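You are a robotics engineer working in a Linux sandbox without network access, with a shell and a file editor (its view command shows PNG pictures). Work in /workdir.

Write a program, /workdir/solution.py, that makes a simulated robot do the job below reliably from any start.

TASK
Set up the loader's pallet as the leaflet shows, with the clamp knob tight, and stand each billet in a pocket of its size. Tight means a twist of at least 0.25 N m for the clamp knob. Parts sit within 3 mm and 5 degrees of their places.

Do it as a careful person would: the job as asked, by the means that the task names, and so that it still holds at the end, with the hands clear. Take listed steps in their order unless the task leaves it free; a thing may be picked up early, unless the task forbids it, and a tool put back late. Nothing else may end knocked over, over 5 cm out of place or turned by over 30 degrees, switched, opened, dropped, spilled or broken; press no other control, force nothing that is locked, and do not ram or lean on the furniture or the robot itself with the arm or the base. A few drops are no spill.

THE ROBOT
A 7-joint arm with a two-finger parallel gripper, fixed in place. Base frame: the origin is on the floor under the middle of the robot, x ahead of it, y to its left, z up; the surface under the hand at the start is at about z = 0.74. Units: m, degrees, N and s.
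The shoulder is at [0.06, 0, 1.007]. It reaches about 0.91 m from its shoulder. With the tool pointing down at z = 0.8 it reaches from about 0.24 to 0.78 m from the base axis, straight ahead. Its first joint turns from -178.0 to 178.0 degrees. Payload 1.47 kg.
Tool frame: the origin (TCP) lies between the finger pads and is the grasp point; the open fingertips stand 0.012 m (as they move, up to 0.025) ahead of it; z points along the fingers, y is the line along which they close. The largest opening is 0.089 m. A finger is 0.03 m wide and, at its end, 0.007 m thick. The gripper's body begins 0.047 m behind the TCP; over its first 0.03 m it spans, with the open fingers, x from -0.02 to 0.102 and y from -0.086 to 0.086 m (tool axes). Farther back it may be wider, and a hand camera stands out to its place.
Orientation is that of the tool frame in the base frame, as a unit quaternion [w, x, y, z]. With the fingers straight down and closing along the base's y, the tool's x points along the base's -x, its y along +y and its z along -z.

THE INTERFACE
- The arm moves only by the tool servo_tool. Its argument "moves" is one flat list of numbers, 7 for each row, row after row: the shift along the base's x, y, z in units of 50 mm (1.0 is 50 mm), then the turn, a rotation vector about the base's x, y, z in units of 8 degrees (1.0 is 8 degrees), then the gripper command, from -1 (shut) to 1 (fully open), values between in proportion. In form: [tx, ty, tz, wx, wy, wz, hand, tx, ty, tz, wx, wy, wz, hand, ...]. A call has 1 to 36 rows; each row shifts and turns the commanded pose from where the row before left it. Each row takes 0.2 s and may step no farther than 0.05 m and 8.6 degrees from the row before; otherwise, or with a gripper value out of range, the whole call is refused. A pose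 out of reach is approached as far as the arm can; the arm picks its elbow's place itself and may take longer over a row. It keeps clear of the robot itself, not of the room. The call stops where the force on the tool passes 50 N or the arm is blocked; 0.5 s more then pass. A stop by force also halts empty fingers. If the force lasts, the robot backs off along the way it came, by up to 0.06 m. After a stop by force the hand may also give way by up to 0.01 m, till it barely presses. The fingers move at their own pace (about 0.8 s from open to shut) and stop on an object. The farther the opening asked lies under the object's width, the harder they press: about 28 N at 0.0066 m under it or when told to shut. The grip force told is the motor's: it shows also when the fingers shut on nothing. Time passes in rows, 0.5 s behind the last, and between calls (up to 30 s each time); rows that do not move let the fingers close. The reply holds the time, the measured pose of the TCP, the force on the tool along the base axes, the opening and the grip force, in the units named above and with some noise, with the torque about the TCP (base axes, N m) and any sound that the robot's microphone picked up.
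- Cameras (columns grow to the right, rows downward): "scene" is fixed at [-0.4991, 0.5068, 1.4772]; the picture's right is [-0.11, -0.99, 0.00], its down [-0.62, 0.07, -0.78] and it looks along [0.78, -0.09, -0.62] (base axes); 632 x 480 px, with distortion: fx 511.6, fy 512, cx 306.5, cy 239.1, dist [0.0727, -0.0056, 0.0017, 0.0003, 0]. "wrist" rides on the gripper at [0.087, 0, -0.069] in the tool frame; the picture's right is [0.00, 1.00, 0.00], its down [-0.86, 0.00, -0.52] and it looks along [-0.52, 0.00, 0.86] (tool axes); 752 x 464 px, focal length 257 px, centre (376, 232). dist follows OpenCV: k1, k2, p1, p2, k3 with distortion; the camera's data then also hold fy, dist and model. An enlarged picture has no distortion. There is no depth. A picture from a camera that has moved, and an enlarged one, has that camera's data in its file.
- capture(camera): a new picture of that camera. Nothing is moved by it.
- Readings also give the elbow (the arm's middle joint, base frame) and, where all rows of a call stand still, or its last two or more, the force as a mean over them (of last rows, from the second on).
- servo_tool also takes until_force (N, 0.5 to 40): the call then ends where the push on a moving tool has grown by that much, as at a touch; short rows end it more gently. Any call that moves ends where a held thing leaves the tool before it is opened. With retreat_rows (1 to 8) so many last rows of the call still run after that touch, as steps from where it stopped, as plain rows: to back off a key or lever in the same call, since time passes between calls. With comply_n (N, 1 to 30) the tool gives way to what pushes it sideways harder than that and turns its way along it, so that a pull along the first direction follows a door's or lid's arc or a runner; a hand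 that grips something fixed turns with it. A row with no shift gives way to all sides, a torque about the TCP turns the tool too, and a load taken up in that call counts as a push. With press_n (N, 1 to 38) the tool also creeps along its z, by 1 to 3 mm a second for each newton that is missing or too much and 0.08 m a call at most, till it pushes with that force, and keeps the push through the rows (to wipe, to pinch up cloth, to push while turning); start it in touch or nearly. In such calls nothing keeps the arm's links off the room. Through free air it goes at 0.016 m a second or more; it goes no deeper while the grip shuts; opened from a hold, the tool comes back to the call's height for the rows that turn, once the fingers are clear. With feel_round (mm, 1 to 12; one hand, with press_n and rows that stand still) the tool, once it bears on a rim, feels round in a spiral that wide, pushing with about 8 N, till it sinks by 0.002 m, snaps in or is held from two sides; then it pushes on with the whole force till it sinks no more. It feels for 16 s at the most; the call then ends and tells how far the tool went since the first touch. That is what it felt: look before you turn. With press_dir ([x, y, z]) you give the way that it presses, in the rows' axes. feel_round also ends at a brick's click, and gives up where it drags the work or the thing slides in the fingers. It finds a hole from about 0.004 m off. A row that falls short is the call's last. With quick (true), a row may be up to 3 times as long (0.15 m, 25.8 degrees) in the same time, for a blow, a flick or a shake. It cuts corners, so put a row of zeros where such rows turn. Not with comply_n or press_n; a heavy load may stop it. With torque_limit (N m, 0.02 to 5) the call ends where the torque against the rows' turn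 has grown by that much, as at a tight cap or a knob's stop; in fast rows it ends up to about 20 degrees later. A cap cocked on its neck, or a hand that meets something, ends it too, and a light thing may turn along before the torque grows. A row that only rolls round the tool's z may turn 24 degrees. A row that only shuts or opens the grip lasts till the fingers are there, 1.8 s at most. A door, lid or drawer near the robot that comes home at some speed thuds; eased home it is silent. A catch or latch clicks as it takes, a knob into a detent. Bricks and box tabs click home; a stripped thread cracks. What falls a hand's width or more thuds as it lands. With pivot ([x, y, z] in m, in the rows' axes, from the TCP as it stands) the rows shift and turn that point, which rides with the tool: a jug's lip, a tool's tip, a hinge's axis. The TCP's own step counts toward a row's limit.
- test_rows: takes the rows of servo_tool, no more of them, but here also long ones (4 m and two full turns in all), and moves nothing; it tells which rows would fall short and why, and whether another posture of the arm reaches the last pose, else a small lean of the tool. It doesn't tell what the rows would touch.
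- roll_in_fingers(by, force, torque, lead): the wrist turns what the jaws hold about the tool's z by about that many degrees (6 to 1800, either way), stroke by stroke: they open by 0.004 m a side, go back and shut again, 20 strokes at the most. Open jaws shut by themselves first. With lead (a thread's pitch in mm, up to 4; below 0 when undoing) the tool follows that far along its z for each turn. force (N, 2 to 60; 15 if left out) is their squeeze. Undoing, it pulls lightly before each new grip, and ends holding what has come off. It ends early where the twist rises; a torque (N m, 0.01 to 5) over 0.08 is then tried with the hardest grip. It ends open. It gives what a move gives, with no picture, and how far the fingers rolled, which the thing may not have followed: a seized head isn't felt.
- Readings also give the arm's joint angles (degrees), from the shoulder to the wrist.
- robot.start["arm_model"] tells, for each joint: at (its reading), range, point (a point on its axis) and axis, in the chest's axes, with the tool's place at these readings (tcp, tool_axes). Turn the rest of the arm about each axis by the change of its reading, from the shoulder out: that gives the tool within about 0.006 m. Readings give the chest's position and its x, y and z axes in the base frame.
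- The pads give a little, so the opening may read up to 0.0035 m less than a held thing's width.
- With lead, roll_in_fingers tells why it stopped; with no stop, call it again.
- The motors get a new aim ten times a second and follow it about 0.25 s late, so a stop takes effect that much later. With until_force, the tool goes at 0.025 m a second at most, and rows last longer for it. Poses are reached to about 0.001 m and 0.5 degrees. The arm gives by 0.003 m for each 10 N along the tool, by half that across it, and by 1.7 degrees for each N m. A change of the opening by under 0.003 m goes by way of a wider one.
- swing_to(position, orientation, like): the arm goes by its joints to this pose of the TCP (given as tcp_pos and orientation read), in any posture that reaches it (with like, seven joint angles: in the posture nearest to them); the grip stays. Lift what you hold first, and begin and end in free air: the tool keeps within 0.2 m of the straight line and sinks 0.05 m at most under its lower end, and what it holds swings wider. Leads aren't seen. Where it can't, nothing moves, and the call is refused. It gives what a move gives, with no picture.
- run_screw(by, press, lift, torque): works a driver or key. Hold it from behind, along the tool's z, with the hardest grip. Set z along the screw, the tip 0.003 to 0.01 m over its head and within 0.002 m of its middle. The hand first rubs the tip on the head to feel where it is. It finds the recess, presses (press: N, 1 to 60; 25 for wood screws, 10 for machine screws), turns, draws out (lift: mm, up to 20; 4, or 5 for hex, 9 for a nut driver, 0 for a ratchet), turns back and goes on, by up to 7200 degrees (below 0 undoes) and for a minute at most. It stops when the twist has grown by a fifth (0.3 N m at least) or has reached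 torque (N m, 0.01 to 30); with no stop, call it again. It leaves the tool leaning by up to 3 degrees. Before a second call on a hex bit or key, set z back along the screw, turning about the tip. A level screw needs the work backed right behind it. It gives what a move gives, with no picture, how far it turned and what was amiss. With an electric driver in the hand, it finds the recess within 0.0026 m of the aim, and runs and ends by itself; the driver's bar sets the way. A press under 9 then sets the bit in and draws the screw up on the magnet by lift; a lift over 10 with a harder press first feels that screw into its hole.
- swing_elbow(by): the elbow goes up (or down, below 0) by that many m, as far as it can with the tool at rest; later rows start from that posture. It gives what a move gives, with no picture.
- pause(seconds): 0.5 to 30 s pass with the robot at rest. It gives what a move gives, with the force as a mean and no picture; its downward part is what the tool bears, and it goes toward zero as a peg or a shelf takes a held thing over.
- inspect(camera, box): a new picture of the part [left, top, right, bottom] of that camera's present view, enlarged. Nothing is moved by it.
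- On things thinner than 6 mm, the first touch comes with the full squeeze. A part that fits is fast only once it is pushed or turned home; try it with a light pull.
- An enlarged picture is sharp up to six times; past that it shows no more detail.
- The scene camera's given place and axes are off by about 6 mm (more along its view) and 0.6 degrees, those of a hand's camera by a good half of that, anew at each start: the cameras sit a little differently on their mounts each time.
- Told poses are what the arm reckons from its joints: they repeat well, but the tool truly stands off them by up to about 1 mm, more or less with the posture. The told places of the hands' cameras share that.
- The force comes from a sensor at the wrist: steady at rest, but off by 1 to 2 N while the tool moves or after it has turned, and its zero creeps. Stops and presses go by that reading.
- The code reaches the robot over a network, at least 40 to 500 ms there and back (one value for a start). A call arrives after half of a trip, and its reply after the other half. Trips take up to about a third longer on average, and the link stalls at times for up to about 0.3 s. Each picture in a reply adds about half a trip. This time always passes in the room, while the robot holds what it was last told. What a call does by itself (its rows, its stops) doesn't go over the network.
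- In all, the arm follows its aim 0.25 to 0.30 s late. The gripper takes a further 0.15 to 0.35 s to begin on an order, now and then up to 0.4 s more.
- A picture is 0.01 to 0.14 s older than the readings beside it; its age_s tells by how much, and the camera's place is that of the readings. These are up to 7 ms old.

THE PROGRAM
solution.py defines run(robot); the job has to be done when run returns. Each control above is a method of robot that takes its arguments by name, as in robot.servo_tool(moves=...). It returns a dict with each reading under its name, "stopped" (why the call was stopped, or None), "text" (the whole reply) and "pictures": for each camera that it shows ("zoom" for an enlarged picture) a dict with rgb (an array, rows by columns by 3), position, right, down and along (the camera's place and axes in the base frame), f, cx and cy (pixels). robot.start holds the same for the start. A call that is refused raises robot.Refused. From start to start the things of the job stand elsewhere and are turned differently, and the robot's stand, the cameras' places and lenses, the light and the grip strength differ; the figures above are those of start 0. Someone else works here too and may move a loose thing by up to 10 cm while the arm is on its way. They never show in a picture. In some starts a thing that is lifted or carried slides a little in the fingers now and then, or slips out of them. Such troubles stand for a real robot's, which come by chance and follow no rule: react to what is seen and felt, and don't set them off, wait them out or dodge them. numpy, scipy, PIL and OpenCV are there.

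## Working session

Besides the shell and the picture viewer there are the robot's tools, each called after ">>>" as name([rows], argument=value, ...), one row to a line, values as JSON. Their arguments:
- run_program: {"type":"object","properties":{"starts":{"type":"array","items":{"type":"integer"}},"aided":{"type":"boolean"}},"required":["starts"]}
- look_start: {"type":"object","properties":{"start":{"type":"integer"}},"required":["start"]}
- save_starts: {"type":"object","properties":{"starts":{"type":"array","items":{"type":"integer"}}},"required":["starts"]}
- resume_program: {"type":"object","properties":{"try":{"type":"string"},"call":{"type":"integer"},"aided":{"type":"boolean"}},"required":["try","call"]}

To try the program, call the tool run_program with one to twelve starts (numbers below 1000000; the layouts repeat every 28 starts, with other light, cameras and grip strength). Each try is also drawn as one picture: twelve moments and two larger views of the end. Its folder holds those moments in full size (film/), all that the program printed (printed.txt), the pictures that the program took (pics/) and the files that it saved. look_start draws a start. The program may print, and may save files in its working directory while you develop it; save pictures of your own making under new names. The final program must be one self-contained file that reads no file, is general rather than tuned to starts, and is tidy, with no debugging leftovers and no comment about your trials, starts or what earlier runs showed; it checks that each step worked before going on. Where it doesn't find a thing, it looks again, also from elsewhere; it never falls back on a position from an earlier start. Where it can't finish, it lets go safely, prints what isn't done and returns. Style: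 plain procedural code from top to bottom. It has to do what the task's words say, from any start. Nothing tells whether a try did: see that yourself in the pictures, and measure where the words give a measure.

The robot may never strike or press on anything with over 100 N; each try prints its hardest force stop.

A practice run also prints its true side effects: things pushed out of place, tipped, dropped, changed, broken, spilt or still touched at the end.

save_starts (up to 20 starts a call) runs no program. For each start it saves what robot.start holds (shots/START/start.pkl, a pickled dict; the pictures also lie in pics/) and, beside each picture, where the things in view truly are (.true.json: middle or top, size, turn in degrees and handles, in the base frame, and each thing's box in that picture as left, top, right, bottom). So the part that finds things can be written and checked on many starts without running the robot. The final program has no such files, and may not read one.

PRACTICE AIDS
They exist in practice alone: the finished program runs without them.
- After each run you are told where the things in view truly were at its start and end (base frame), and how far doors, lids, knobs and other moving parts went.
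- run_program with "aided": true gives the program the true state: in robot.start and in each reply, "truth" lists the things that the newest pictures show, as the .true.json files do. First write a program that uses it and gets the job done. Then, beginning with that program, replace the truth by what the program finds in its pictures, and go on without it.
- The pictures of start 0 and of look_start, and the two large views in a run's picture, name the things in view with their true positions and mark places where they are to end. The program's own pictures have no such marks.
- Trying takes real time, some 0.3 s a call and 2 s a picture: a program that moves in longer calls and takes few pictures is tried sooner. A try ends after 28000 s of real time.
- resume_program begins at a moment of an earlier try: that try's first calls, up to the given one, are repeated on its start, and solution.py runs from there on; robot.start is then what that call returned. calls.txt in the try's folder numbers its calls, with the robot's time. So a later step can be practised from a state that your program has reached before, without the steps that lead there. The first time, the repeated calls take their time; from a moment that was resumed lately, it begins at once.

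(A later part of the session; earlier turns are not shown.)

```bash
cd /workdir && wc -l dev/s*.py && cat dev/build.sh
```

```text
   158 dev/s0_head.py
   219 dev/s1_pictures.py
   106 dev/s2_find.py
   203 dev/s3_parts.py
   293 dev/s4_motion.py
   160 dev/s5_survey.py
   150 dev/s6_plan.py
   291 dev/s7_handle.py
   163 dev/s9_run.py
  1743 dev/sol.py
  3486 total
cd /workdir; cat dev/s[0-9]_*.py > dev/sol.py
if [ "$1" = final ]; then grep -v '#D$' dev/sol.py > solution.py; else cp dev/sol.py solution.py; fi
```

```bash
cd /workdir && cat dev/s0_head.py dev/s1_pictures.py
```

```text
"""Set up the loader's pallet: posts, grid plate, clamp knob, steel billets, brass billets.

Things are found by fitting their known outlines to the edges in the pictures. The wrist
camera is first calibrated on the three yellow rings of the pallet base. Lengths are in
metres and angles in degrees; a pose is a pair (position, rotation matrix).
"""
import itertools

import cv2
import numpy as np
from scipy.optimize import least_squares
from scipy.spatial.transform import Rotation

MM = 0.001
UP = np.array([0.0, 0.0, 1.0])

# ---------------------------------------------------------------- the robot

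SHOULDER = np.array([0.06, 0.0, 1.007])
NOMINAL_TABLE = 0.74
MAX_OPENING = 0.089
UPSIDE_DOWN = np.diag([1.0, -1.0, -1.0])
CAMERA_AT = np.array([0.087, 0.0, -0.070])
CAMERA_AXES = np.array([[0.0, 1.0, 0.0], [-0.8556, 0.0, -0.5176], [-0.5176, 0.0, 0.8556]])

# ---------------------------------------------------------------- the kit

# Round parts about their middle, in mm: solids (radius, from, to) and rims (radius, height).
ROUND = {
    "steel": {"solids": [(20, -21.3, 21.3), (18.8, -22.5, 22.5)],
              "rims": [(18.8, 22.5), (20, 21.3), (20, -21.3), (18.8, -22.5)]},
    "brass": {"solids": [(15, -21.3, 21.3), (13.8, -22.5, 22.5)],
              "rims": [(13.8, 22.5), (15, 21.3), (15, -21.3), (13.8, -22.5)]},
    "post": {"solids": [(9, -9, 9), (5, -17, 17), (4, -18, 18)],
             "rims": [(4, 18), (5, 17), (9, 9), (9, -9), (5, -17), (4, -18)]},
    "knob": {"solids": [(19.3, -4, 10.5), (10, -11, 11)],
             "rims": [(19.3, 10.5), (19.3, -4), (6, 11), (10, -11)]},
}
COUNT = {"post": 3, "knob": 1, "steel": 4, "brass": 4}
# The stretch of each part's axis along which the fingers can hold it, in mm, and its weight in N.
GRIP = {"post": (-9, 9), "plate": (5, 25), "knob": (-4, 10), "steel": (-21, 21), "brass": (-21, 21)}
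WEIGHT = {"post": 0.5, "plate": 4.0, "knob": 0.5, "steel": 4.3, "brass": 2.6}

# The base about the middle of its top; the plate about the middle of its underside.
BASE_SIZE = np.array([330, 156, 16.6]) * MM
BUSHES = np.array([[-139, 0, 0], [139, 45, 0], [139, -45, 0]]) * MM
RING_RADII = (9.55 * MM, 12.65 * MM)
STUD_TOP = 58.4 * MM
PLATE_SIZE = np.array([302, 130, 5]) * MM
PLATE_SEAT = 18 * MM
HUB_RADIUS = 14.5 * MM
HUB_TOP = 25 * MM
THREAD_START = 9 * MM
THREAD_PITCH = 1.25
POCKET_SIDE = {"steel": 41.6 * MM, "brass": 31.6 * MM}
POCKETS = {kind: np.array([[x, y, 0] for x in (-48, 48, -103, 103)]) * MM
           for kind, y in (("steel", 33), ("brass", -36))}
HOLDER_SIZE = np.array([118, 31, 20]) * MM
LEAFLET_SIZE = np.array([420, 134, 265]) * MM

# Everything learnt during one run: the last reading, the camera's mount, the things' places.
S = {}


# ---------------------------------------------------------------- geometry

def turn(vector):
    """Rotation matrices for rotation vectors in degrees."""
    return Rotation.from_rotvec(vector, degrees=True).as_matrix()


def turn_z(angle):
    return turn(np.multiply.outer(angle, UP))


def turn_of(matrix):
    return Rotation.from_matrix(matrix).as_rotvec(degrees=True)


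def heading(vector):
    return np.degrees(np.arctan2(vector[..., 1], vector[..., 0]))


def wrap(angle):
    return (angle + 180) % 360 - 180


def unit(vector):
    return vector / np.maximum(np.linalg.norm(vector, axis=-1, keepdims=True), 1e-9)


def flat_distance(a, b):
    return np.linalg.norm((a - b)[..., :2], axis=-1)


def angle_between(a, b):
    return np.degrees(np.arccos(np.clip(np.sum(a * b, axis=-1), -1, 1)))


def shortest_turn(a, b):
    """The smallest rotation vector that takes direction a to direction b."""
    return unit(np.cross(a, b)) * angle_between(a, b)[..., None]


def to_world(pose, points):
    return pose[0] + np.asarray(points) @ pose[1].T


def to_local(pose, points):
    return (np.asarray(points) - pose[0]) @ pose[1]


def compose(a, b):
    return to_world(a, b[0]), a[1] @ b[1]


def inverse(pose):
    return -pose[0] @ pose[1], pose[1].T


def shifted(pose, shift):
    return pose[0] + shift, pose[1]


def box_corners(low, high):
    return np.array(list(itertools.product(*zip(low, high))), float)


def radius_of(kind):
    return HUB_RADIUS if kind == "plate" else ROUND[kind]["solids"][0][0] * MM


def half_length(kind):
    """How far a standing part's origin is above what it stands on."""
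    return 0.0 if kind == "plate" else ROUND[kind]["solids"][-1][2] * MM


def tip_length(opening):
    """How far the fingertips stand ahead of the TCP; they swing forward as they close."""
    return np.sqrt(0.055 ** 2 - ((opening - 0.018) / 2) ** 2) - 0.030


def hand_pieces(opening):
    """The hand as convex pieces, each given by eight corners in the tool frame."""
    tip, pad = tip_length(opening), opening / 2
    # Distance behind the tip, thickness beyond the pad and half width of a finger.
    levels = np.array([(0, 7, 15), (37, 13, 15), (58, 41, 16), (85, 43, 16)]) * MM
    pieces = [np.array([(x * half, side * (pad + y * thick), tip - back)
                        for x in (-1, 1) for y in (0, 1) for back, thick, half in levels[k:k + 2]])
              for side in (-1, 1) for k in range(3)]
    pieces.append(box_corners((-0.021, -0.055, -0.077), (0.021, 0.055, -0.047)))
    pieces.append(box_corners((-0.036, -0.056, -0.160), (0.036, 0.056, -0.077)))
    pieces.append(box_corners((-0.066, -0.020, -0.160), (-0.036, 0.020, -0.085)))
    pieces.append(box_corners((0.036, -0.023, -0.135), (0.106, 0.023, -0.058)))
    pieces.append(box_corners((-0.050, -0.050, -0.300), (0.050, 0.050, -0.160)))
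    return pieces


# ---------------------------------------------------------------- pictures

def make_view(picture, opening=None):
    """A picture without distortion and its camera. A wrist view also knows the opening."""
    rgb = np.ascontiguousarray(picture["rgb"], np.uint8)
    f, cx, cy = picture["f"], picture["cx"] - 0.5, picture["cy"] - 0.5
    if picture.get("dist") is not None:
        lens = np.array([[f, 0, cx], [0, picture.get("fy", f), cy], [0, 0, 1]])
        plain = np.array([[f, 0, cx], [0, f, cy], [0, 0, 1]])
        rgb = cv2.undistort(rgb, lens, np.array(picture["dist"], float), None, plain)
    left, _, right = np.linalg.svd(np.array([picture[k] for k in ("right", "down", "along")]).T)
    view = {"log": np.log(rgb.astype(np.float32) + 14), "f": f, "centre": np.array([cx, cy]),
            "told": (np.array(picture["position"], float), left @ right),
            "opening": opening, "fields": {}}
    mount_view(view)
    return view


def mount_view(view):
    """Correct a wrist view for the camera's mount and mark the pixels the hand leaves free."""
    view["camera"] = view["told"]
    view["free"] = np.ones(view["log"].shape[:2], np.float32)
    if view["opening"] is not None:
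        view["camera"] = compose(view["told"], S["mount"])
        tool = compose(view["told"], inverse((CAMERA_AT, CAMERA_AXES.T)))
        for piece in hand_pieces(view["opening"])[:7]:
            paint(view["free"], view, to_world(tool, piece), 0)


def project(view, points):
    """Pixels of points in space; points behind the camera land far outside the picture."""
    local = to_local(view["camera"], points)
    depth = local[..., 2:]
    return np.where(depth > 0.005, view["centre"] + view["f"] * local[..., :2] / np.maximum(depth, 0.005), -1e4)


def paint(image, view, points, value):
    """Fill the outline that a convex body has in the view."""
    ahead = to_local(view["camera"], points)[:, 2] > 0.005
    if ahead.sum() >= 3:
        pixels = np.clip(project(view, points[ahead]), -2e4, 2e4).astype(np.int32)
        cv2.fillConvexPoly(image, cv2.convexHull(pixels), value)


def sample(image, pixels):
    """The image's values at the pixels, zero outside."""
    flat = pixels.reshape(-1, 2).astype(np.float32)
    block = np.resize(flat, (len(flat) // 1024 + 1, 1024, 2))
    values = cv2.remap(image, block, None, cv2.INTER_LINEAR)
    return values.reshape(-1, *image.shape[2:])[:len(flat)].reshape(pixels.shape[:-1] + image.shape[2:])


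def plane_grid(middle, half, step):
    """A level square grid of points; rows run along y."""
    line = np.arange(-round(half / step), round(half / step) + 1) * step
    x, y = np.meshgrid(line, line)
    return middle + np.dstack([x, y, 0 * x])


def thin_edges(view):
    """One-pixel edges, with the doubled angle of their normal as a two-channel image."""
    log = view["log"]
    bright = log.mean(axis=2)
    channels = np.dstack([bright, 0.9 * (log[..., 0] - log[..., 2]), log[..., 1] - bright])
    channels = cv2.GaussianBlur(channels, (0, 0), 0.7 if view["f"] < 400 else 1.1)
    gx = cv2.Sobel(channels, cv2.CV_32F, 1, 0, scale=0.125)
    gy = cv2.Sobel(channels, cv2.CV_32F, 0, 1, scale=0.125)
    cos2, sin2 = (gx * gx - gy * gy).sum(axis=2), 2 * (gx * gy).sum(axis=2)
    strength, angle = np.hypot(cos2, sin2) ** 0.5, np.arctan2(sin2, cos2) / 2
    floor = max(3.0 * np.percentile(strength, 40), 0.004)
    dx, dy = (np.clip(strength / floor * 100 * part(angle), -3e4, 3e4).astype(np.int16)
              for part in (np.cos, np.sin))
    edges = cv2.Canny(dx, dy, 100, 170, L2gradient=True) > 0
    weight = edges * np.minimum(strength / floor / 2.2, 1)
    return np.dstack([weight * np.cos(2 * angle), weight * np.sin(2 * angle)]).astype(np.float32)


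def edge_field(view, blur):
    """The thin edges spread over about that many pixels; a clean edge keeps a peak of one."""
    level = int(np.clip(round(2 * np.log2(blur)), 0, 10))
    if level not in view["fields"]:
        if "edges" not in view:
            view["edges"] = thin_edges(view)
        sigma = 2 ** (level / 2)
        field = cv2.GaussianBlur(view["edges"], (0, 0), sigma) * np.float32(2.5 * sigma)
        view["fields"][level] = field / np.maximum(np.linalg.norm(field, axis=2, keepdims=True), 1)
    return view["fields"][level]


# ---------------------------------------------------------------- outlines and fitting

def circle(radius, middle=(0, 0), count=16):
    angles = np.arange(count) * 2 * np.pi / count
    return np.array(middle[:2]) + radius * np.column_stack([np.cos(angles), np.sin(angles)])


def rectangle(size, middle=(0, 0), bevel=0.0):
    x, y = size[0] / 2, size[1] / 2
    corners = [(x, y - bevel), (x - bevel, y), (bevel - x, y), (-x, y - bevel)]
    return np.array(middle[:2]) + np.vstack([corners, np.negative(corners)])


def prism_edges(prisms):
    """Points, tangents, lengths and the two face normals along the edges of (polygon, bottom, top).

    Material lies to the left of a polygon. With one height None, only the other face counts.
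    """
    rows = []
    for polygon, bottom, top in prisms:
        walled = bottom is not None and top is not None
        for a, b in zip(polygon, np.roll(polygon, -1, axis=0)):
            length = np.linalg.norm(b - a)
            count, along = int(np.ceil(length / (9 * MM))), (b - a) / length
            rows += [[*(a + (b - a) * (k + 0.5) / count), height, *along, 0, length / count,
                      walled * along[1], walled * -along[0], 0, 0, 0, facing]
                     for k in range(count) for height, facing in ((top, 1), (bottom, -1)) if height is not None]
    rows = np.array(rows)
    return rows[:, :3], rows[:, 3:6], rows[:, 6], (rows[:, 7:10], rows[:, 10:])


FLAT = {
    "plate": prism_edges(
        [(rectangle(PLATE_SIZE, bevel=6 * MM), 0, PLATE_SIZE[2]), (circle(HUB_RADIUS), None, HUB_TOP)]
        + [(rectangle([POCKET_SIDE[kind]] * 2, at)[::-1], 0, PLATE_SIZE[2])
           for kind in POCKETS for at in POCKETS[kind]]
        + [(circle(5.3 * MM, at, 8)[::-1], None, PLATE_SIZE[2]) for at in BUSHES]),
    "holder": prism_edges(
        [(rectangle(HOLDER_SIZE, bevel=4 * MM), 0, HOLDER_SIZE[2])]
        + [(circle(5.4 * MM, (x * MM, 0), 10), None, HOLDER_SIZE[2]) for x in (-41, 0, 41)]),
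    "lobes": prism_edges(
        [(circle(MM, count=60) * (19 + np.cos(np.arange(60) * np.pi / 3))[:, None], -4 * MM, 10.5 * MM),
         (circle(6.1 * MM, count=20), None, 11.2 * MM), (circle(10 * MM, count=24), -11 * MM, None)]),
    "ring": prism_edges([(circle(radius, count=32), None, 0) for radius in RING_RADII]),
}


def round_outline(kind, eyes):
    """Rims and side lines of a round part, and which of them show, for eyes in its frame."""
    model, eyes = ROUND[kind], eyes[:, None] / MM
    away, toward = np.linalg.norm(eyes[..., :2], axis=-1), np.arctan2(eyes[..., 1], eyes[..., 0])
    angles, rows = [], []
    for radius, height in model["rims"]:
        count = int(8 + radius)
        angles.append(toward + (np.arange(count) + 0.5) * 2 * np.pi / count)
        rows += [(radius, height, 2 * np.pi * radius / count, 0)] * count
    for radius, low, high in model["solids"][:max(1, len(model["solids"]) - 1)]:
        count = int((high - low) / 4)
        for side in (-1, 1):
            angles.append(toward + side * np.arccos(np.minimum(radius / (away + 1e-6), 1)) + np.zeros(count))
            rows += [(radius, low + (k + 0.5) * (high - low) / count, (high - low) / count, 1)
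                     for k in range(count)]
    cos, sin = np.cos(np.hstack(angles)), np.sin(np.hstack(angles))
    radii, heights, lengths, side_line = np.array(rows).T
    points = np.dstack([radii * cos, radii * sin, heights + 0 * cos])
    tangents = np.dstack([-sin * (1 - side_line), cos * (1 - side_line), side_line + 0 * cos])
    shown = (side_line == 0) | (away > radii)
    ray = eyes - points
    nearest = -(points[..., :2] * ray[..., :2]).sum(-1) / ((ray[..., :2] ** 2).sum(-1) + 1e-9)
    rise = np.where(np.abs(ray[..., 2]) < 1e-6, 1e-6, ray[..., 2])
    for radius, low, high in model["solids"]:
        enter, leave = (low + 0.1 - heights) / rise, (high - 0.1 - heights) / rise
        first, last = np.maximum(np.minimum(enter, leave), 0), np.maximum(enter, leave)
        inside = points[..., :2] + np.clip(nearest, first, last)[..., None] * ray[..., :2]
        shown &= (last <= first) | ((inside ** 2).sum(-1) > (radius - 0.2) ** 2)
    return points * MM, tangents, shown * lengths


def outline_match(view, kind, positions, rotations, tolerance, held=False):
    """For each pose: how well the outline lies on edges, and what share of it is in sight."""
    eye, axes = view["camera"]
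    eyes = np.einsum("ni,nij->nj", eye - positions, rotations)
    if kind in ROUND:
        points, tangents, weights = round_outline(kind, eyes)
    else:
        points, tangents, lengths, faces = FLAT[kind]
        weights = lengths * np.any([eyes @ normals.T > (points * normals).sum(-1) for normals in faces], axis=0)
    to_camera = rotations.transpose(0, 2, 1) @ axes
    points = points @ to_camera + ((positions - eye) @ axes)[:, None]
    tangents = tangents @ to_camera
    plane = points[..., :2] / np.maximum(points[..., 2:], 0.005)
    du, dv = np.moveaxis(tangents[..., :2] - plane * tangents[..., 2:], -1, 0)
    squared = du * du + dv * dv + 1e-9
    pixels = view["centre"] + view["f"] * plane
    field = sample(edge_field(view, tolerance * view["f"] / max(np.median(points[:, 0, 2]), 0.05)), pixels)
    match = (field[..., 0] * (dv * dv - du * du) - field[..., 1] * 2 * du * dv) / squared
    weights = weights * np.sqrt(squared) * (points[..., 2] > 0.005)
    seen = weights * sample(np.ones_like(view["free"]) if held else view["free"], pixels)
    return (np.maximum(match, 0) * seen).sum(1) / (seen.sum(1) + 1e-9), seen.sum(1) / (weights.sum(1) + 1e-9)


def joint_match(views, kind, positions, rotations, tolerance, held=False):
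    """The match over several views, each counting by how much of the outline it shows."""
    match, share = np.stack([outline_match(view, kind, positions, rotations, tolerance, held)
                             for view in views], axis=1)
    return (match * share).sum(0) / np.maximum(share.sum(0), 0.5)


def fit(views, kind, pose, spread, frame=np.eye(3), held=False, finest=0.25 * MM):
    """The pose near a guess whose outline fits the views best, and its match.

    spread holds the doubt in three shifts (mm) and three turns along the axes of frame.
    """
    random = np.random.default_rng(0)
    spread = np.array(spread, float) * [MM, MM, MM, 1, 1, 1]
    mean, mixer = np.zeros(6), np.diag(spread)
    coarsest = max(spread[:3].max() / 2.5, finest)
    for step, tolerance in enumerate(np.geomspace(coarsest, finest, 7).tolist() + [finest] * 4):
        tries = mean + random.standard_normal((60 * np.count_nonzero(spread) * (1 if step else 3), 6)) @ mixer
        tries[0] = mean
        positions = pose[0] + tries[:, :3] @ frame.T
        rotations = turn(tries[:, 3:] @ frame.T) @ pose[1]
        match = joint_match(views, kind, positions, rotations, tolerance, held)
        best = np.argsort(-match)[:8 * np.count_nonzero(spread)]
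        mean = tries[best[:len(best) // 2]].mean(axis=0)
        _, sizes, directions = np.linalg.svd(tries[best] - mean, full_matrices=False)
        mixer = 1.35 * sizes[:, None] * directions / np.sqrt(len(best))
    return (positions[best[0]], rotations[best[0]]), float(match[best[0]])
```

```bash
cd /workdir && cat dev/s2_find.py dev/s3_parts.py
```

```text
# ---------------------------------------------------------------- finding the large things

def ring_response(view, grid):
    """How much each point of a level grid looks like the middle of a yellow ring."""
    step = grid[0, 1, 0] - grid[0, 0, 0]
    log = sample(view["log"], project(view, grid))
    yellow = np.minimum(log[..., 0], log[..., 1]) - log[..., 2]
    radius = np.linalg.norm(plane_grid(np.zeros(3), 19 * MM, step), axis=-1)
    zones = [(radius > RING_RADII[0]) & (radius < RING_RADII[1]), radius < 7.5 * MM,
             (radius > 15 * MM) & (radius < 19 * MM)]
    ring, inner, outer = (cv2.filter2D(yellow, -1, (zone / zone.sum()).astype(np.float32)) for zone in zones)
    return ring - np.maximum(inner, outer)


def find_base(view):
    """The base's pose from its three yellow rings on a cool grey slab, or None."""
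    grid = plane_grid(np.array([0.2, 0, NOMINAL_TABLE + BASE_SIZE[2]]), 0.9, 1.5 * MM)
    response = ring_response(view, grid)
    peaks = (response == cv2.dilate(response, np.ones((15, 15)))) & (response > 0.02)
    order = np.argsort(-response[peaks])[:400]
    points, strengths = grid[peaks][order], response[peaks][order]
    cool = view["log"][..., 2] - view["log"][..., 0]
    inner, outer = (prism_edges([(rectangle(BASE_SIZE + margin, bevel=0.02), None, 0)])[0]
                    for margin in (-16 * MM, 40 * MM))
    apart = flat_distance(points[:, None], points)
    best, best_score = None, 0.002
    for i, j in np.argwhere(np.abs(apart - flat_distance(BUSHES[1], BUSHES[2])) < 7 * MM):
        for k in np.flatnonzero(np.abs(apart[[i, j]] - flat_distance(BUSHES[0], BUSHES[1])).max(axis=0) < 15 * MM):
            trio = points[[k, i, j]]
            rotation = turn_z(heading(trio[1:].mean(axis=0) - trio[0]))
            pose = trio.mean(axis=0) - rotation @ BUSHES.mean(axis=0), rotation
            if flat_distance(to_world(pose, BUSHES), trio).max() < 9 * MM:
                slab, around = (sample(cool, project(view, to_world(pose, line))) for line in (inner, outer))
                score = strengths[[k, i, j]].min() * (np.percentile(slab, 30) - np.percentile(around, 60))
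                if score > best_score:
                    best, best_score = pose, score
    return best


def find_ring(view, guess, doubt):
    """The middle of the yellow ring near a guess, or None where it does not show whole."""
    grid = plane_grid(guess, doubt + 19 * MM, 0.5 * MM)
    response = ring_response(view, grid) * (flat_distance(grid, guess) < doubt)
    middle = grid.reshape(-1, 3)[response.argmax()]
    rim = middle + np.column_stack([circle(16 * MM), np.zeros(16)])
    if response.max() < 0.12 or sample(view["free"], project(view, rim)).min() < 0.5:
        return None
    pose, match = fit([view], "ring", (middle, np.eye(3)), (0.6, 0.6, 0, 0, 0, 0))
    return pose[0] if match > 0.4 else None


def find_plate(views, height):
    """The rough pose of the blue plate lying at about that height, or None."""
    step = 4 * MM
    grid = plane_grid(np.array([0.3, 0.1, height + PLATE_SIZE[2]]), 0.95, step)
    blue, seen = np.zeros((2, *grid.shape[:2]), np.float32)
    for view in views:
        pixels = project(view, grid)
        log, free = sample(view["log"], pixels), sample(view["free"], pixels)
        blue += free * np.clip((log[..., 2] - log[..., 0] - 0.35) / 0.35, 0, 1)
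        seen += free
    blue /= np.maximum(seen, 1)
    best, best_score = None, 0.25
    for yaw in range(0, 360, 4):
        local = plane_grid(np.zeros(3), 0.19, step) @ turn_z(yaw)
        beyond = (np.abs(local[..., :2]) - PLATE_SIZE[:2] / 2).max(axis=-1)
        solid = beyond < 0
        for kind in POCKETS:
            for pocket in POCKETS[kind]:
                solid &= np.abs(local - pocket).max(axis=-1) > POCKET_SIDE[kind] / 2
        empty = ~solid & (beyond < 15 * MM)
        score = cv2.filter2D(blue, -1, (solid / solid.sum() - empty / empty.sum()).astype(np.float32))
        if score.max() > best_score:
            best_score = score.max()
            best = grid.reshape(-1, 3)[score.argmax()] - PLATE_SIZE[2] * UP, turn_z(yaw)
    return best


def leaflet_points(across, up):
    """Points of the leaning sheet about the middle of its lower edge; both run from 0 to 1."""
    return np.stack([across - 0.5, up, up], axis=-1) * LEAFLET_SIZE


def find_leaflet(views):
    """The pose of the white sheet behind the base: light inside its border, darker outside."""
    run = np.linspace(0.04, 0.96, 10)
    borders = []
    for inset in (4 * MM, -8 * MM):
        a, b = np.full(10, inset / 0.42), np.full(10, inset / 0.297)
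        borders.append(leaflet_points(np.r_[run, run, a, 1 - a], np.r_[b, 1 - b, run, run]))
    best = np.array([0, 0.2, 0])
    for step, counts in (((12 * MM, 8 * MM, 3), (20, 16, 9)), ((3 * MM, 2 * MM, 0.75), (5, 5, 5))):
        tries = best + np.array(list(itertools.product(*(range(-n, n + 1) for n in counts)))) * step
        positions = to_world(S["base"], np.column_stack([tries[:, :2], np.full(len(tries), -BASE_SIZE[2])]))
        rotations = turn_z(tries[:, 2]) @ S["base"][1]
        score = 0
        for view in views:
            white = view["log"].min(axis=2)
            inner, outer = (project(view, positions[:, None] + border @ rotations.transpose(0, 2, 1))
                            for border in borders)
            seen = sample(view["free"], inner) * sample(view["free"], outer)
            score += (np.clip(sample(white, inner) - sample(white, outer), -0.1, 0.35) * seen).sum(axis=1)
        best = tries[score.argmax()]
    return positions[score.argmax()], rotations[score.argmax()]


# ---------------------------------------------------------------- finding the small parts

def support_height(points, radius=1.0):
    """The height of the surface on which something of that radius stands at each point."""
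    heights = np.full(points.shape[:-1], S["table"])
    slabs = [(S["base"], BASE_SIZE, 0), (S["holder"], HOLDER_SIZE, HOLDER_SIZE[2])]
    slabs += [(part["pose"], PLATE_SIZE, PLATE_SIZE[2]) for part in parts_of("plate")]
    for pose, size, top in slabs:
        if pose is None:
            continue
        local = to_local(pose, points)[..., :2]
        over = (np.abs(local) < size[:2] / 2).all(axis=-1)
        for kind in POCKETS if size is PLATE_SIZE else []:
            for pocket in POCKETS[kind]:
                play = POCKET_SIDE[kind] / 2 - radius
                over &= (play < 0) | (np.abs(local - pocket[:2]).max(axis=-1) > play + 2.5 * MM)
        heights = np.where(over, np.maximum(heights, pose[0][2] + top), heights)
    return heights


def parts_of(kind):
    return [part for part in S["parts"] if part["kind"] == kind]


def loose_parts():
    return [part for part in S["parts"] if "step" not in part]


def missing_kinds():
    return [kind for kind in COUNT if len(parts_of(kind)) < COUNT[kind]]


def unexplained_edges(view):
    """The density of edges in the view that no known thing accounts for; straight lines count little."""
    edge_field(view, 1)
    left = view["free"].copy()
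    lines = [(S["base"], prism_edges([(rectangle(BASE_SIZE, bevel=9 * MM), -BASE_SIZE[2], 0)]))]
    lines += [(S["holder"], FLAT["holder"])] * (S["holder"] is not None)
    lines += [(part["pose"], FLAT["plate"]) for part in parts_of("plate")]
    for pose, (points, tangents, lengths, _) in lines:
        ends = [project(view, to_world(pose, points + side * tangents * lengths[:, None])) for side in (-0.5, 0.5)]
        cv2.polylines(left, np.clip(np.stack(ends, axis=1), -2e4, 2e4).astype(np.int32), False, 0, 4)
    bodies = [to_world(S["base"], bush + box_corners((-0.014, -0.014, 0), (0.014, 0.014, 0))) for bush in BUSHES]
    bodies.append(to_world(S["base"], box_corners((-0.007, -0.007, 0), (0.007, 0.007, STUD_TOP + 3 * MM))))
    bodies += [to_world(part["pose"], 1.15 * part_points(part["kind"])) for part in S["parts"] if part["kind"] in ROUND]
    if S["leaflet"] is not None:
        corners = leaflet_points(np.array([-0.02, 1.02, -0.02, 1.02]), np.array([-0.02, -0.02, 1.02, 1.02]))
        bodies.append(to_world(S["leaflet"], corners))
    for body in bodies:
        paint(left, view, body, 0)
    edges = view["edges"] * left[..., None]
    spread = cv2.GaussianBlur(np.dstack([edges, np.linalg.norm(edges, axis=2)]), (0, 0), 9) * np.float32(2.5 * 9)
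    return spread[..., 2] - 0.8 * np.linalg.norm(spread[..., :2], axis=2)


def cluttered_spots(views, full):
    """Spots on the bench with unexplained edges in most views, the most cluttered first."""
    spots = plane_grid(np.zeros(3), 0.7, 4 * MM).reshape(-1, 3)
    spots = to_world(bench_frame(), spots[np.abs(spots[:, 1]) < 0.36])
    spots[:, 2] = support_height(spots) + 14 * MM
    busy, seen = np.zeros((2, len(spots)))
    for view in views:
        pixels = project(view, spots)
        free = sample(view["free"], pixels) * (np.linalg.norm(spots - view["camera"][0], axis=1) < 0.55)
        busy += free * np.minimum(sample(unexplained_edges(view), pixels) / full, 1)
        seen += free
    busy /= seen + 0.6
    return spots[np.argsort(-busy)[:min((busy * full > 0.1).sum(), 12000)]]


def resting_turns(kind, lying):
    """The ways a part can stand or lie; only the knob's two ends differ."""
    if lying:
        return turn_z(np.arange(0, 360 if kind == "knob" else 180, 15)) @ turn([0, 90, 0])
    return np.array([np.eye(3), UPSIDE_DOWN][:1 + (kind == "knob")])


def resting_poses(kind, lying, spots):
    positions, rotations = spots.copy(), resting_turns(kind, lying)
    positions[:, 2] = (support_height(spots) + radius_of(kind) if lying
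                       else support_height(spots, radius_of(kind)) + half_length(kind))
    return np.repeat(positions, len(rotations), axis=0), np.tile(rotations, (len(positions), 1, 1))


def nearby_match(views, kind, positions, rotations, tolerance, count):
    """The match of each pose in those few views that see it from nearest."""
    remoteness = np.array([np.linalg.norm(positions - view["camera"][0], axis=1)
                           + 9 * (1 - sample(view["free"], project(view, positions))) for view in views])
    used = (remoteness.argsort(axis=0).argsort(axis=0) < count) & (remoteness < 0.6)
    total, shares = np.zeros((2, len(positions)))
    for view, wanted in zip(views, used):
        for chunk in np.array_split(np.flatnonzero(wanted), wanted.sum() // 1500 + 1):
            if len(chunk):
                match, share = outline_match(view, kind, positions[chunk], rotations[chunk], tolerance)
                total[chunk] += match * share
                shares[chunk] += share
    return total / np.maximum(shares, min(count, 1.5))


def candidates(views, kind, lying, spots):
    """The likeliest few poses of a part among the spots, each with its match."""
    positions, rotations = resting_poses(kind, lying, spots)
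    match = nearby_match(views, kind, positions, rotations, 2 * MM, 1)
    keep = np.argsort(-match)[:1200]
    positions, rotations = positions[keep], rotations[keep]
    match = nearby_match(views, kind, positions, rotations, 1.6 * MM, 4)
    found = []
    while len(found) < COUNT[kind] + 4 and match.max(initial=0) > 0.2:
        best = match.argmax()
        match[flat_distance(positions, positions[best]) < 14 * MM] = 0
        tries = np.array(list(itertools.product(range(-2, 3), range(-2, 3), (-6, 0, 6) if lying else (0,))))
        near = positions[best] + tries * (MM, MM, 0), turn_z(tries[:, 2]) @ rotations[best]
        fine = nearby_match(views, kind, *near, MM, 4)
        found.append({"kind": kind, "pose": (near[0][fine.argmax()], near[1][fine.argmax()]), "match": fine.max()})
    return found


def upright(part):
    return part["pose"][1][2, 2] > np.cos(np.radians(25))


def fit_part(views, kind, pose, spread, frame=np.eye(3), held=False):
    """Like fit, for close views; these show the knob's lobes, whose turn has to be found too."""
    if kind != "knob":
        return fit(views, kind, pose, spread, frame, held)
    spread = np.hypot(spread, np.r_[0, 0, 0, 4 * (np.abs(pose[1][:, 2] @ frame) > 0.3)])
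    return max((fit(views, "lobes", (pose[0], pose[1] @ turn_z(yaw)), spread, frame, held)
                for yaw in (0, 12, 24)), key=lambda result: result[1])


def fit_resting(views, part, doubt):
    """A part's pose and match, shifted and turned on what it rests on."""
    yaw_doubt = 0.7 if part["kind"] == "plate" else 2.5 * (abs(part["pose"][1][2, 2]) < 0.99)
    return fit_part(views, part["kind"], part["pose"], doubt * np.array([1, 1, 0, 0, 0, yaw_doubt]))


def fit_leaning(views, part):
    """A part's pose and match with no assumption on what it rests on; it takes several views."""
    pose, flat = part["pose"], part["kind"] == "plate"
    for spread in ((8, 8, 10, 6, 4, 4), (2, 2, 2, 1, 1, 1)) if flat else ((5, 5, 5, 14, 14, 0), (1.5, 1.5, 1.5, 4, 4, 0)):
        pose, match = fit_part(views, part["kind"], pose, spread, pose[1])
    if pose[1][2, 2] < 0 and part["kind"] not in ("plate", "knob"):
        pose = pose[0], pose[1] @ UPSIDE_DOWN
    return pose, match


def looks_right(views, part):
    """Whether a part has its colour: only brass is much yellower than the bench."""
    points = to_world(part["pose"], 0.5 * part_points(part["kind"]))
    warmth = []
    for view in views:
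        pixels = project(view, points)
        seen = sample(view["free"], pixels) > 0.9
        warmth += list((sample(view["log"], pixels[seen]) @ (1, 0, -1))) if seen.any() else []
    return bool(warmth) and (np.median(warmth) > S["warmth"] + 0.25) == (part["kind"] == "brass")


def overlap(a, b):
    inner = to_world(a["pose"], 0.8 * part_points(a["kind"]))
    return distance_to(solids_of(b["kind"], b["pose"]), np.vstack([inner, a["pose"][0]])).min() < 0


def accept_parts(views, pool, least):
    """Take the best matches for the parts that are missing into the known ones."""
    for part in sorted(pool, key=lambda part: -part["match"]):
        on_fitting = flat_distance(to_world(S["base"], np.vstack([BUSHES, np.zeros(3)])), part["pose"][0]).min() < 10 * MM
        if (part["match"] > least + 0.1 * on_fitting and part["kind"] in missing_kinds() and looks_right(views, part)
                and not any(overlap(part, other) for other in S["parts"])):
            S["parts"].append(part)


def find_standing_parts(views):
    spots = cluttered_spots(views, 0.2)
    if len(spots):
        accept_parts(views, [part for kind in missing_kinds() for part in candidates(views, kind, False, spots)], 0.48)


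def suspect_spots(views, count):
    """The places most worth a close look."""
    spots, suspects = cluttered_spots(views, 0.5), []
    while len(spots) and len(suspects) < count:
        suspects.append(spots[0])
        spots = spots[flat_distance(spots, spots[0]) > 35 * MM]
    return suspects


def find_holder(views):
    """The post holder, which is screwed to the bench in front of the base."""
    tries = plane_grid(np.array([0, -0.16, 0]), 0.2, 4 * MM).reshape(-1, 3)
    positions = to_world(bench_frame(), tries[np.abs(tries[:, 1] + 0.16) < 0.06])
    match = nearby_match(views, "holder", positions, np.tile(S["base"][1], (len(positions), 1, 1)), 2 * MM, 2)
    pose, match = fit(views, "holder", (positions[match.argmax()], S["base"][1]), (2, 2, 0, 0, 0, 1))
    return pose if match > 0.35 else None


def bench_warmth(views):
    """How much redder than blue the bare bench shows."""
    around = to_world(bench_frame(), prism_edges([(rectangle(BASE_SIZE + 0.06), None, 0)])[0])
    pixels = [project(view, around) for view in views]
    return np.median(np.hstack([sample(view["log"], at)[sample(view["free"], at) > 0.9] @ (1, 0, -1)
                                for view, at in zip(views, pixels)]))
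```

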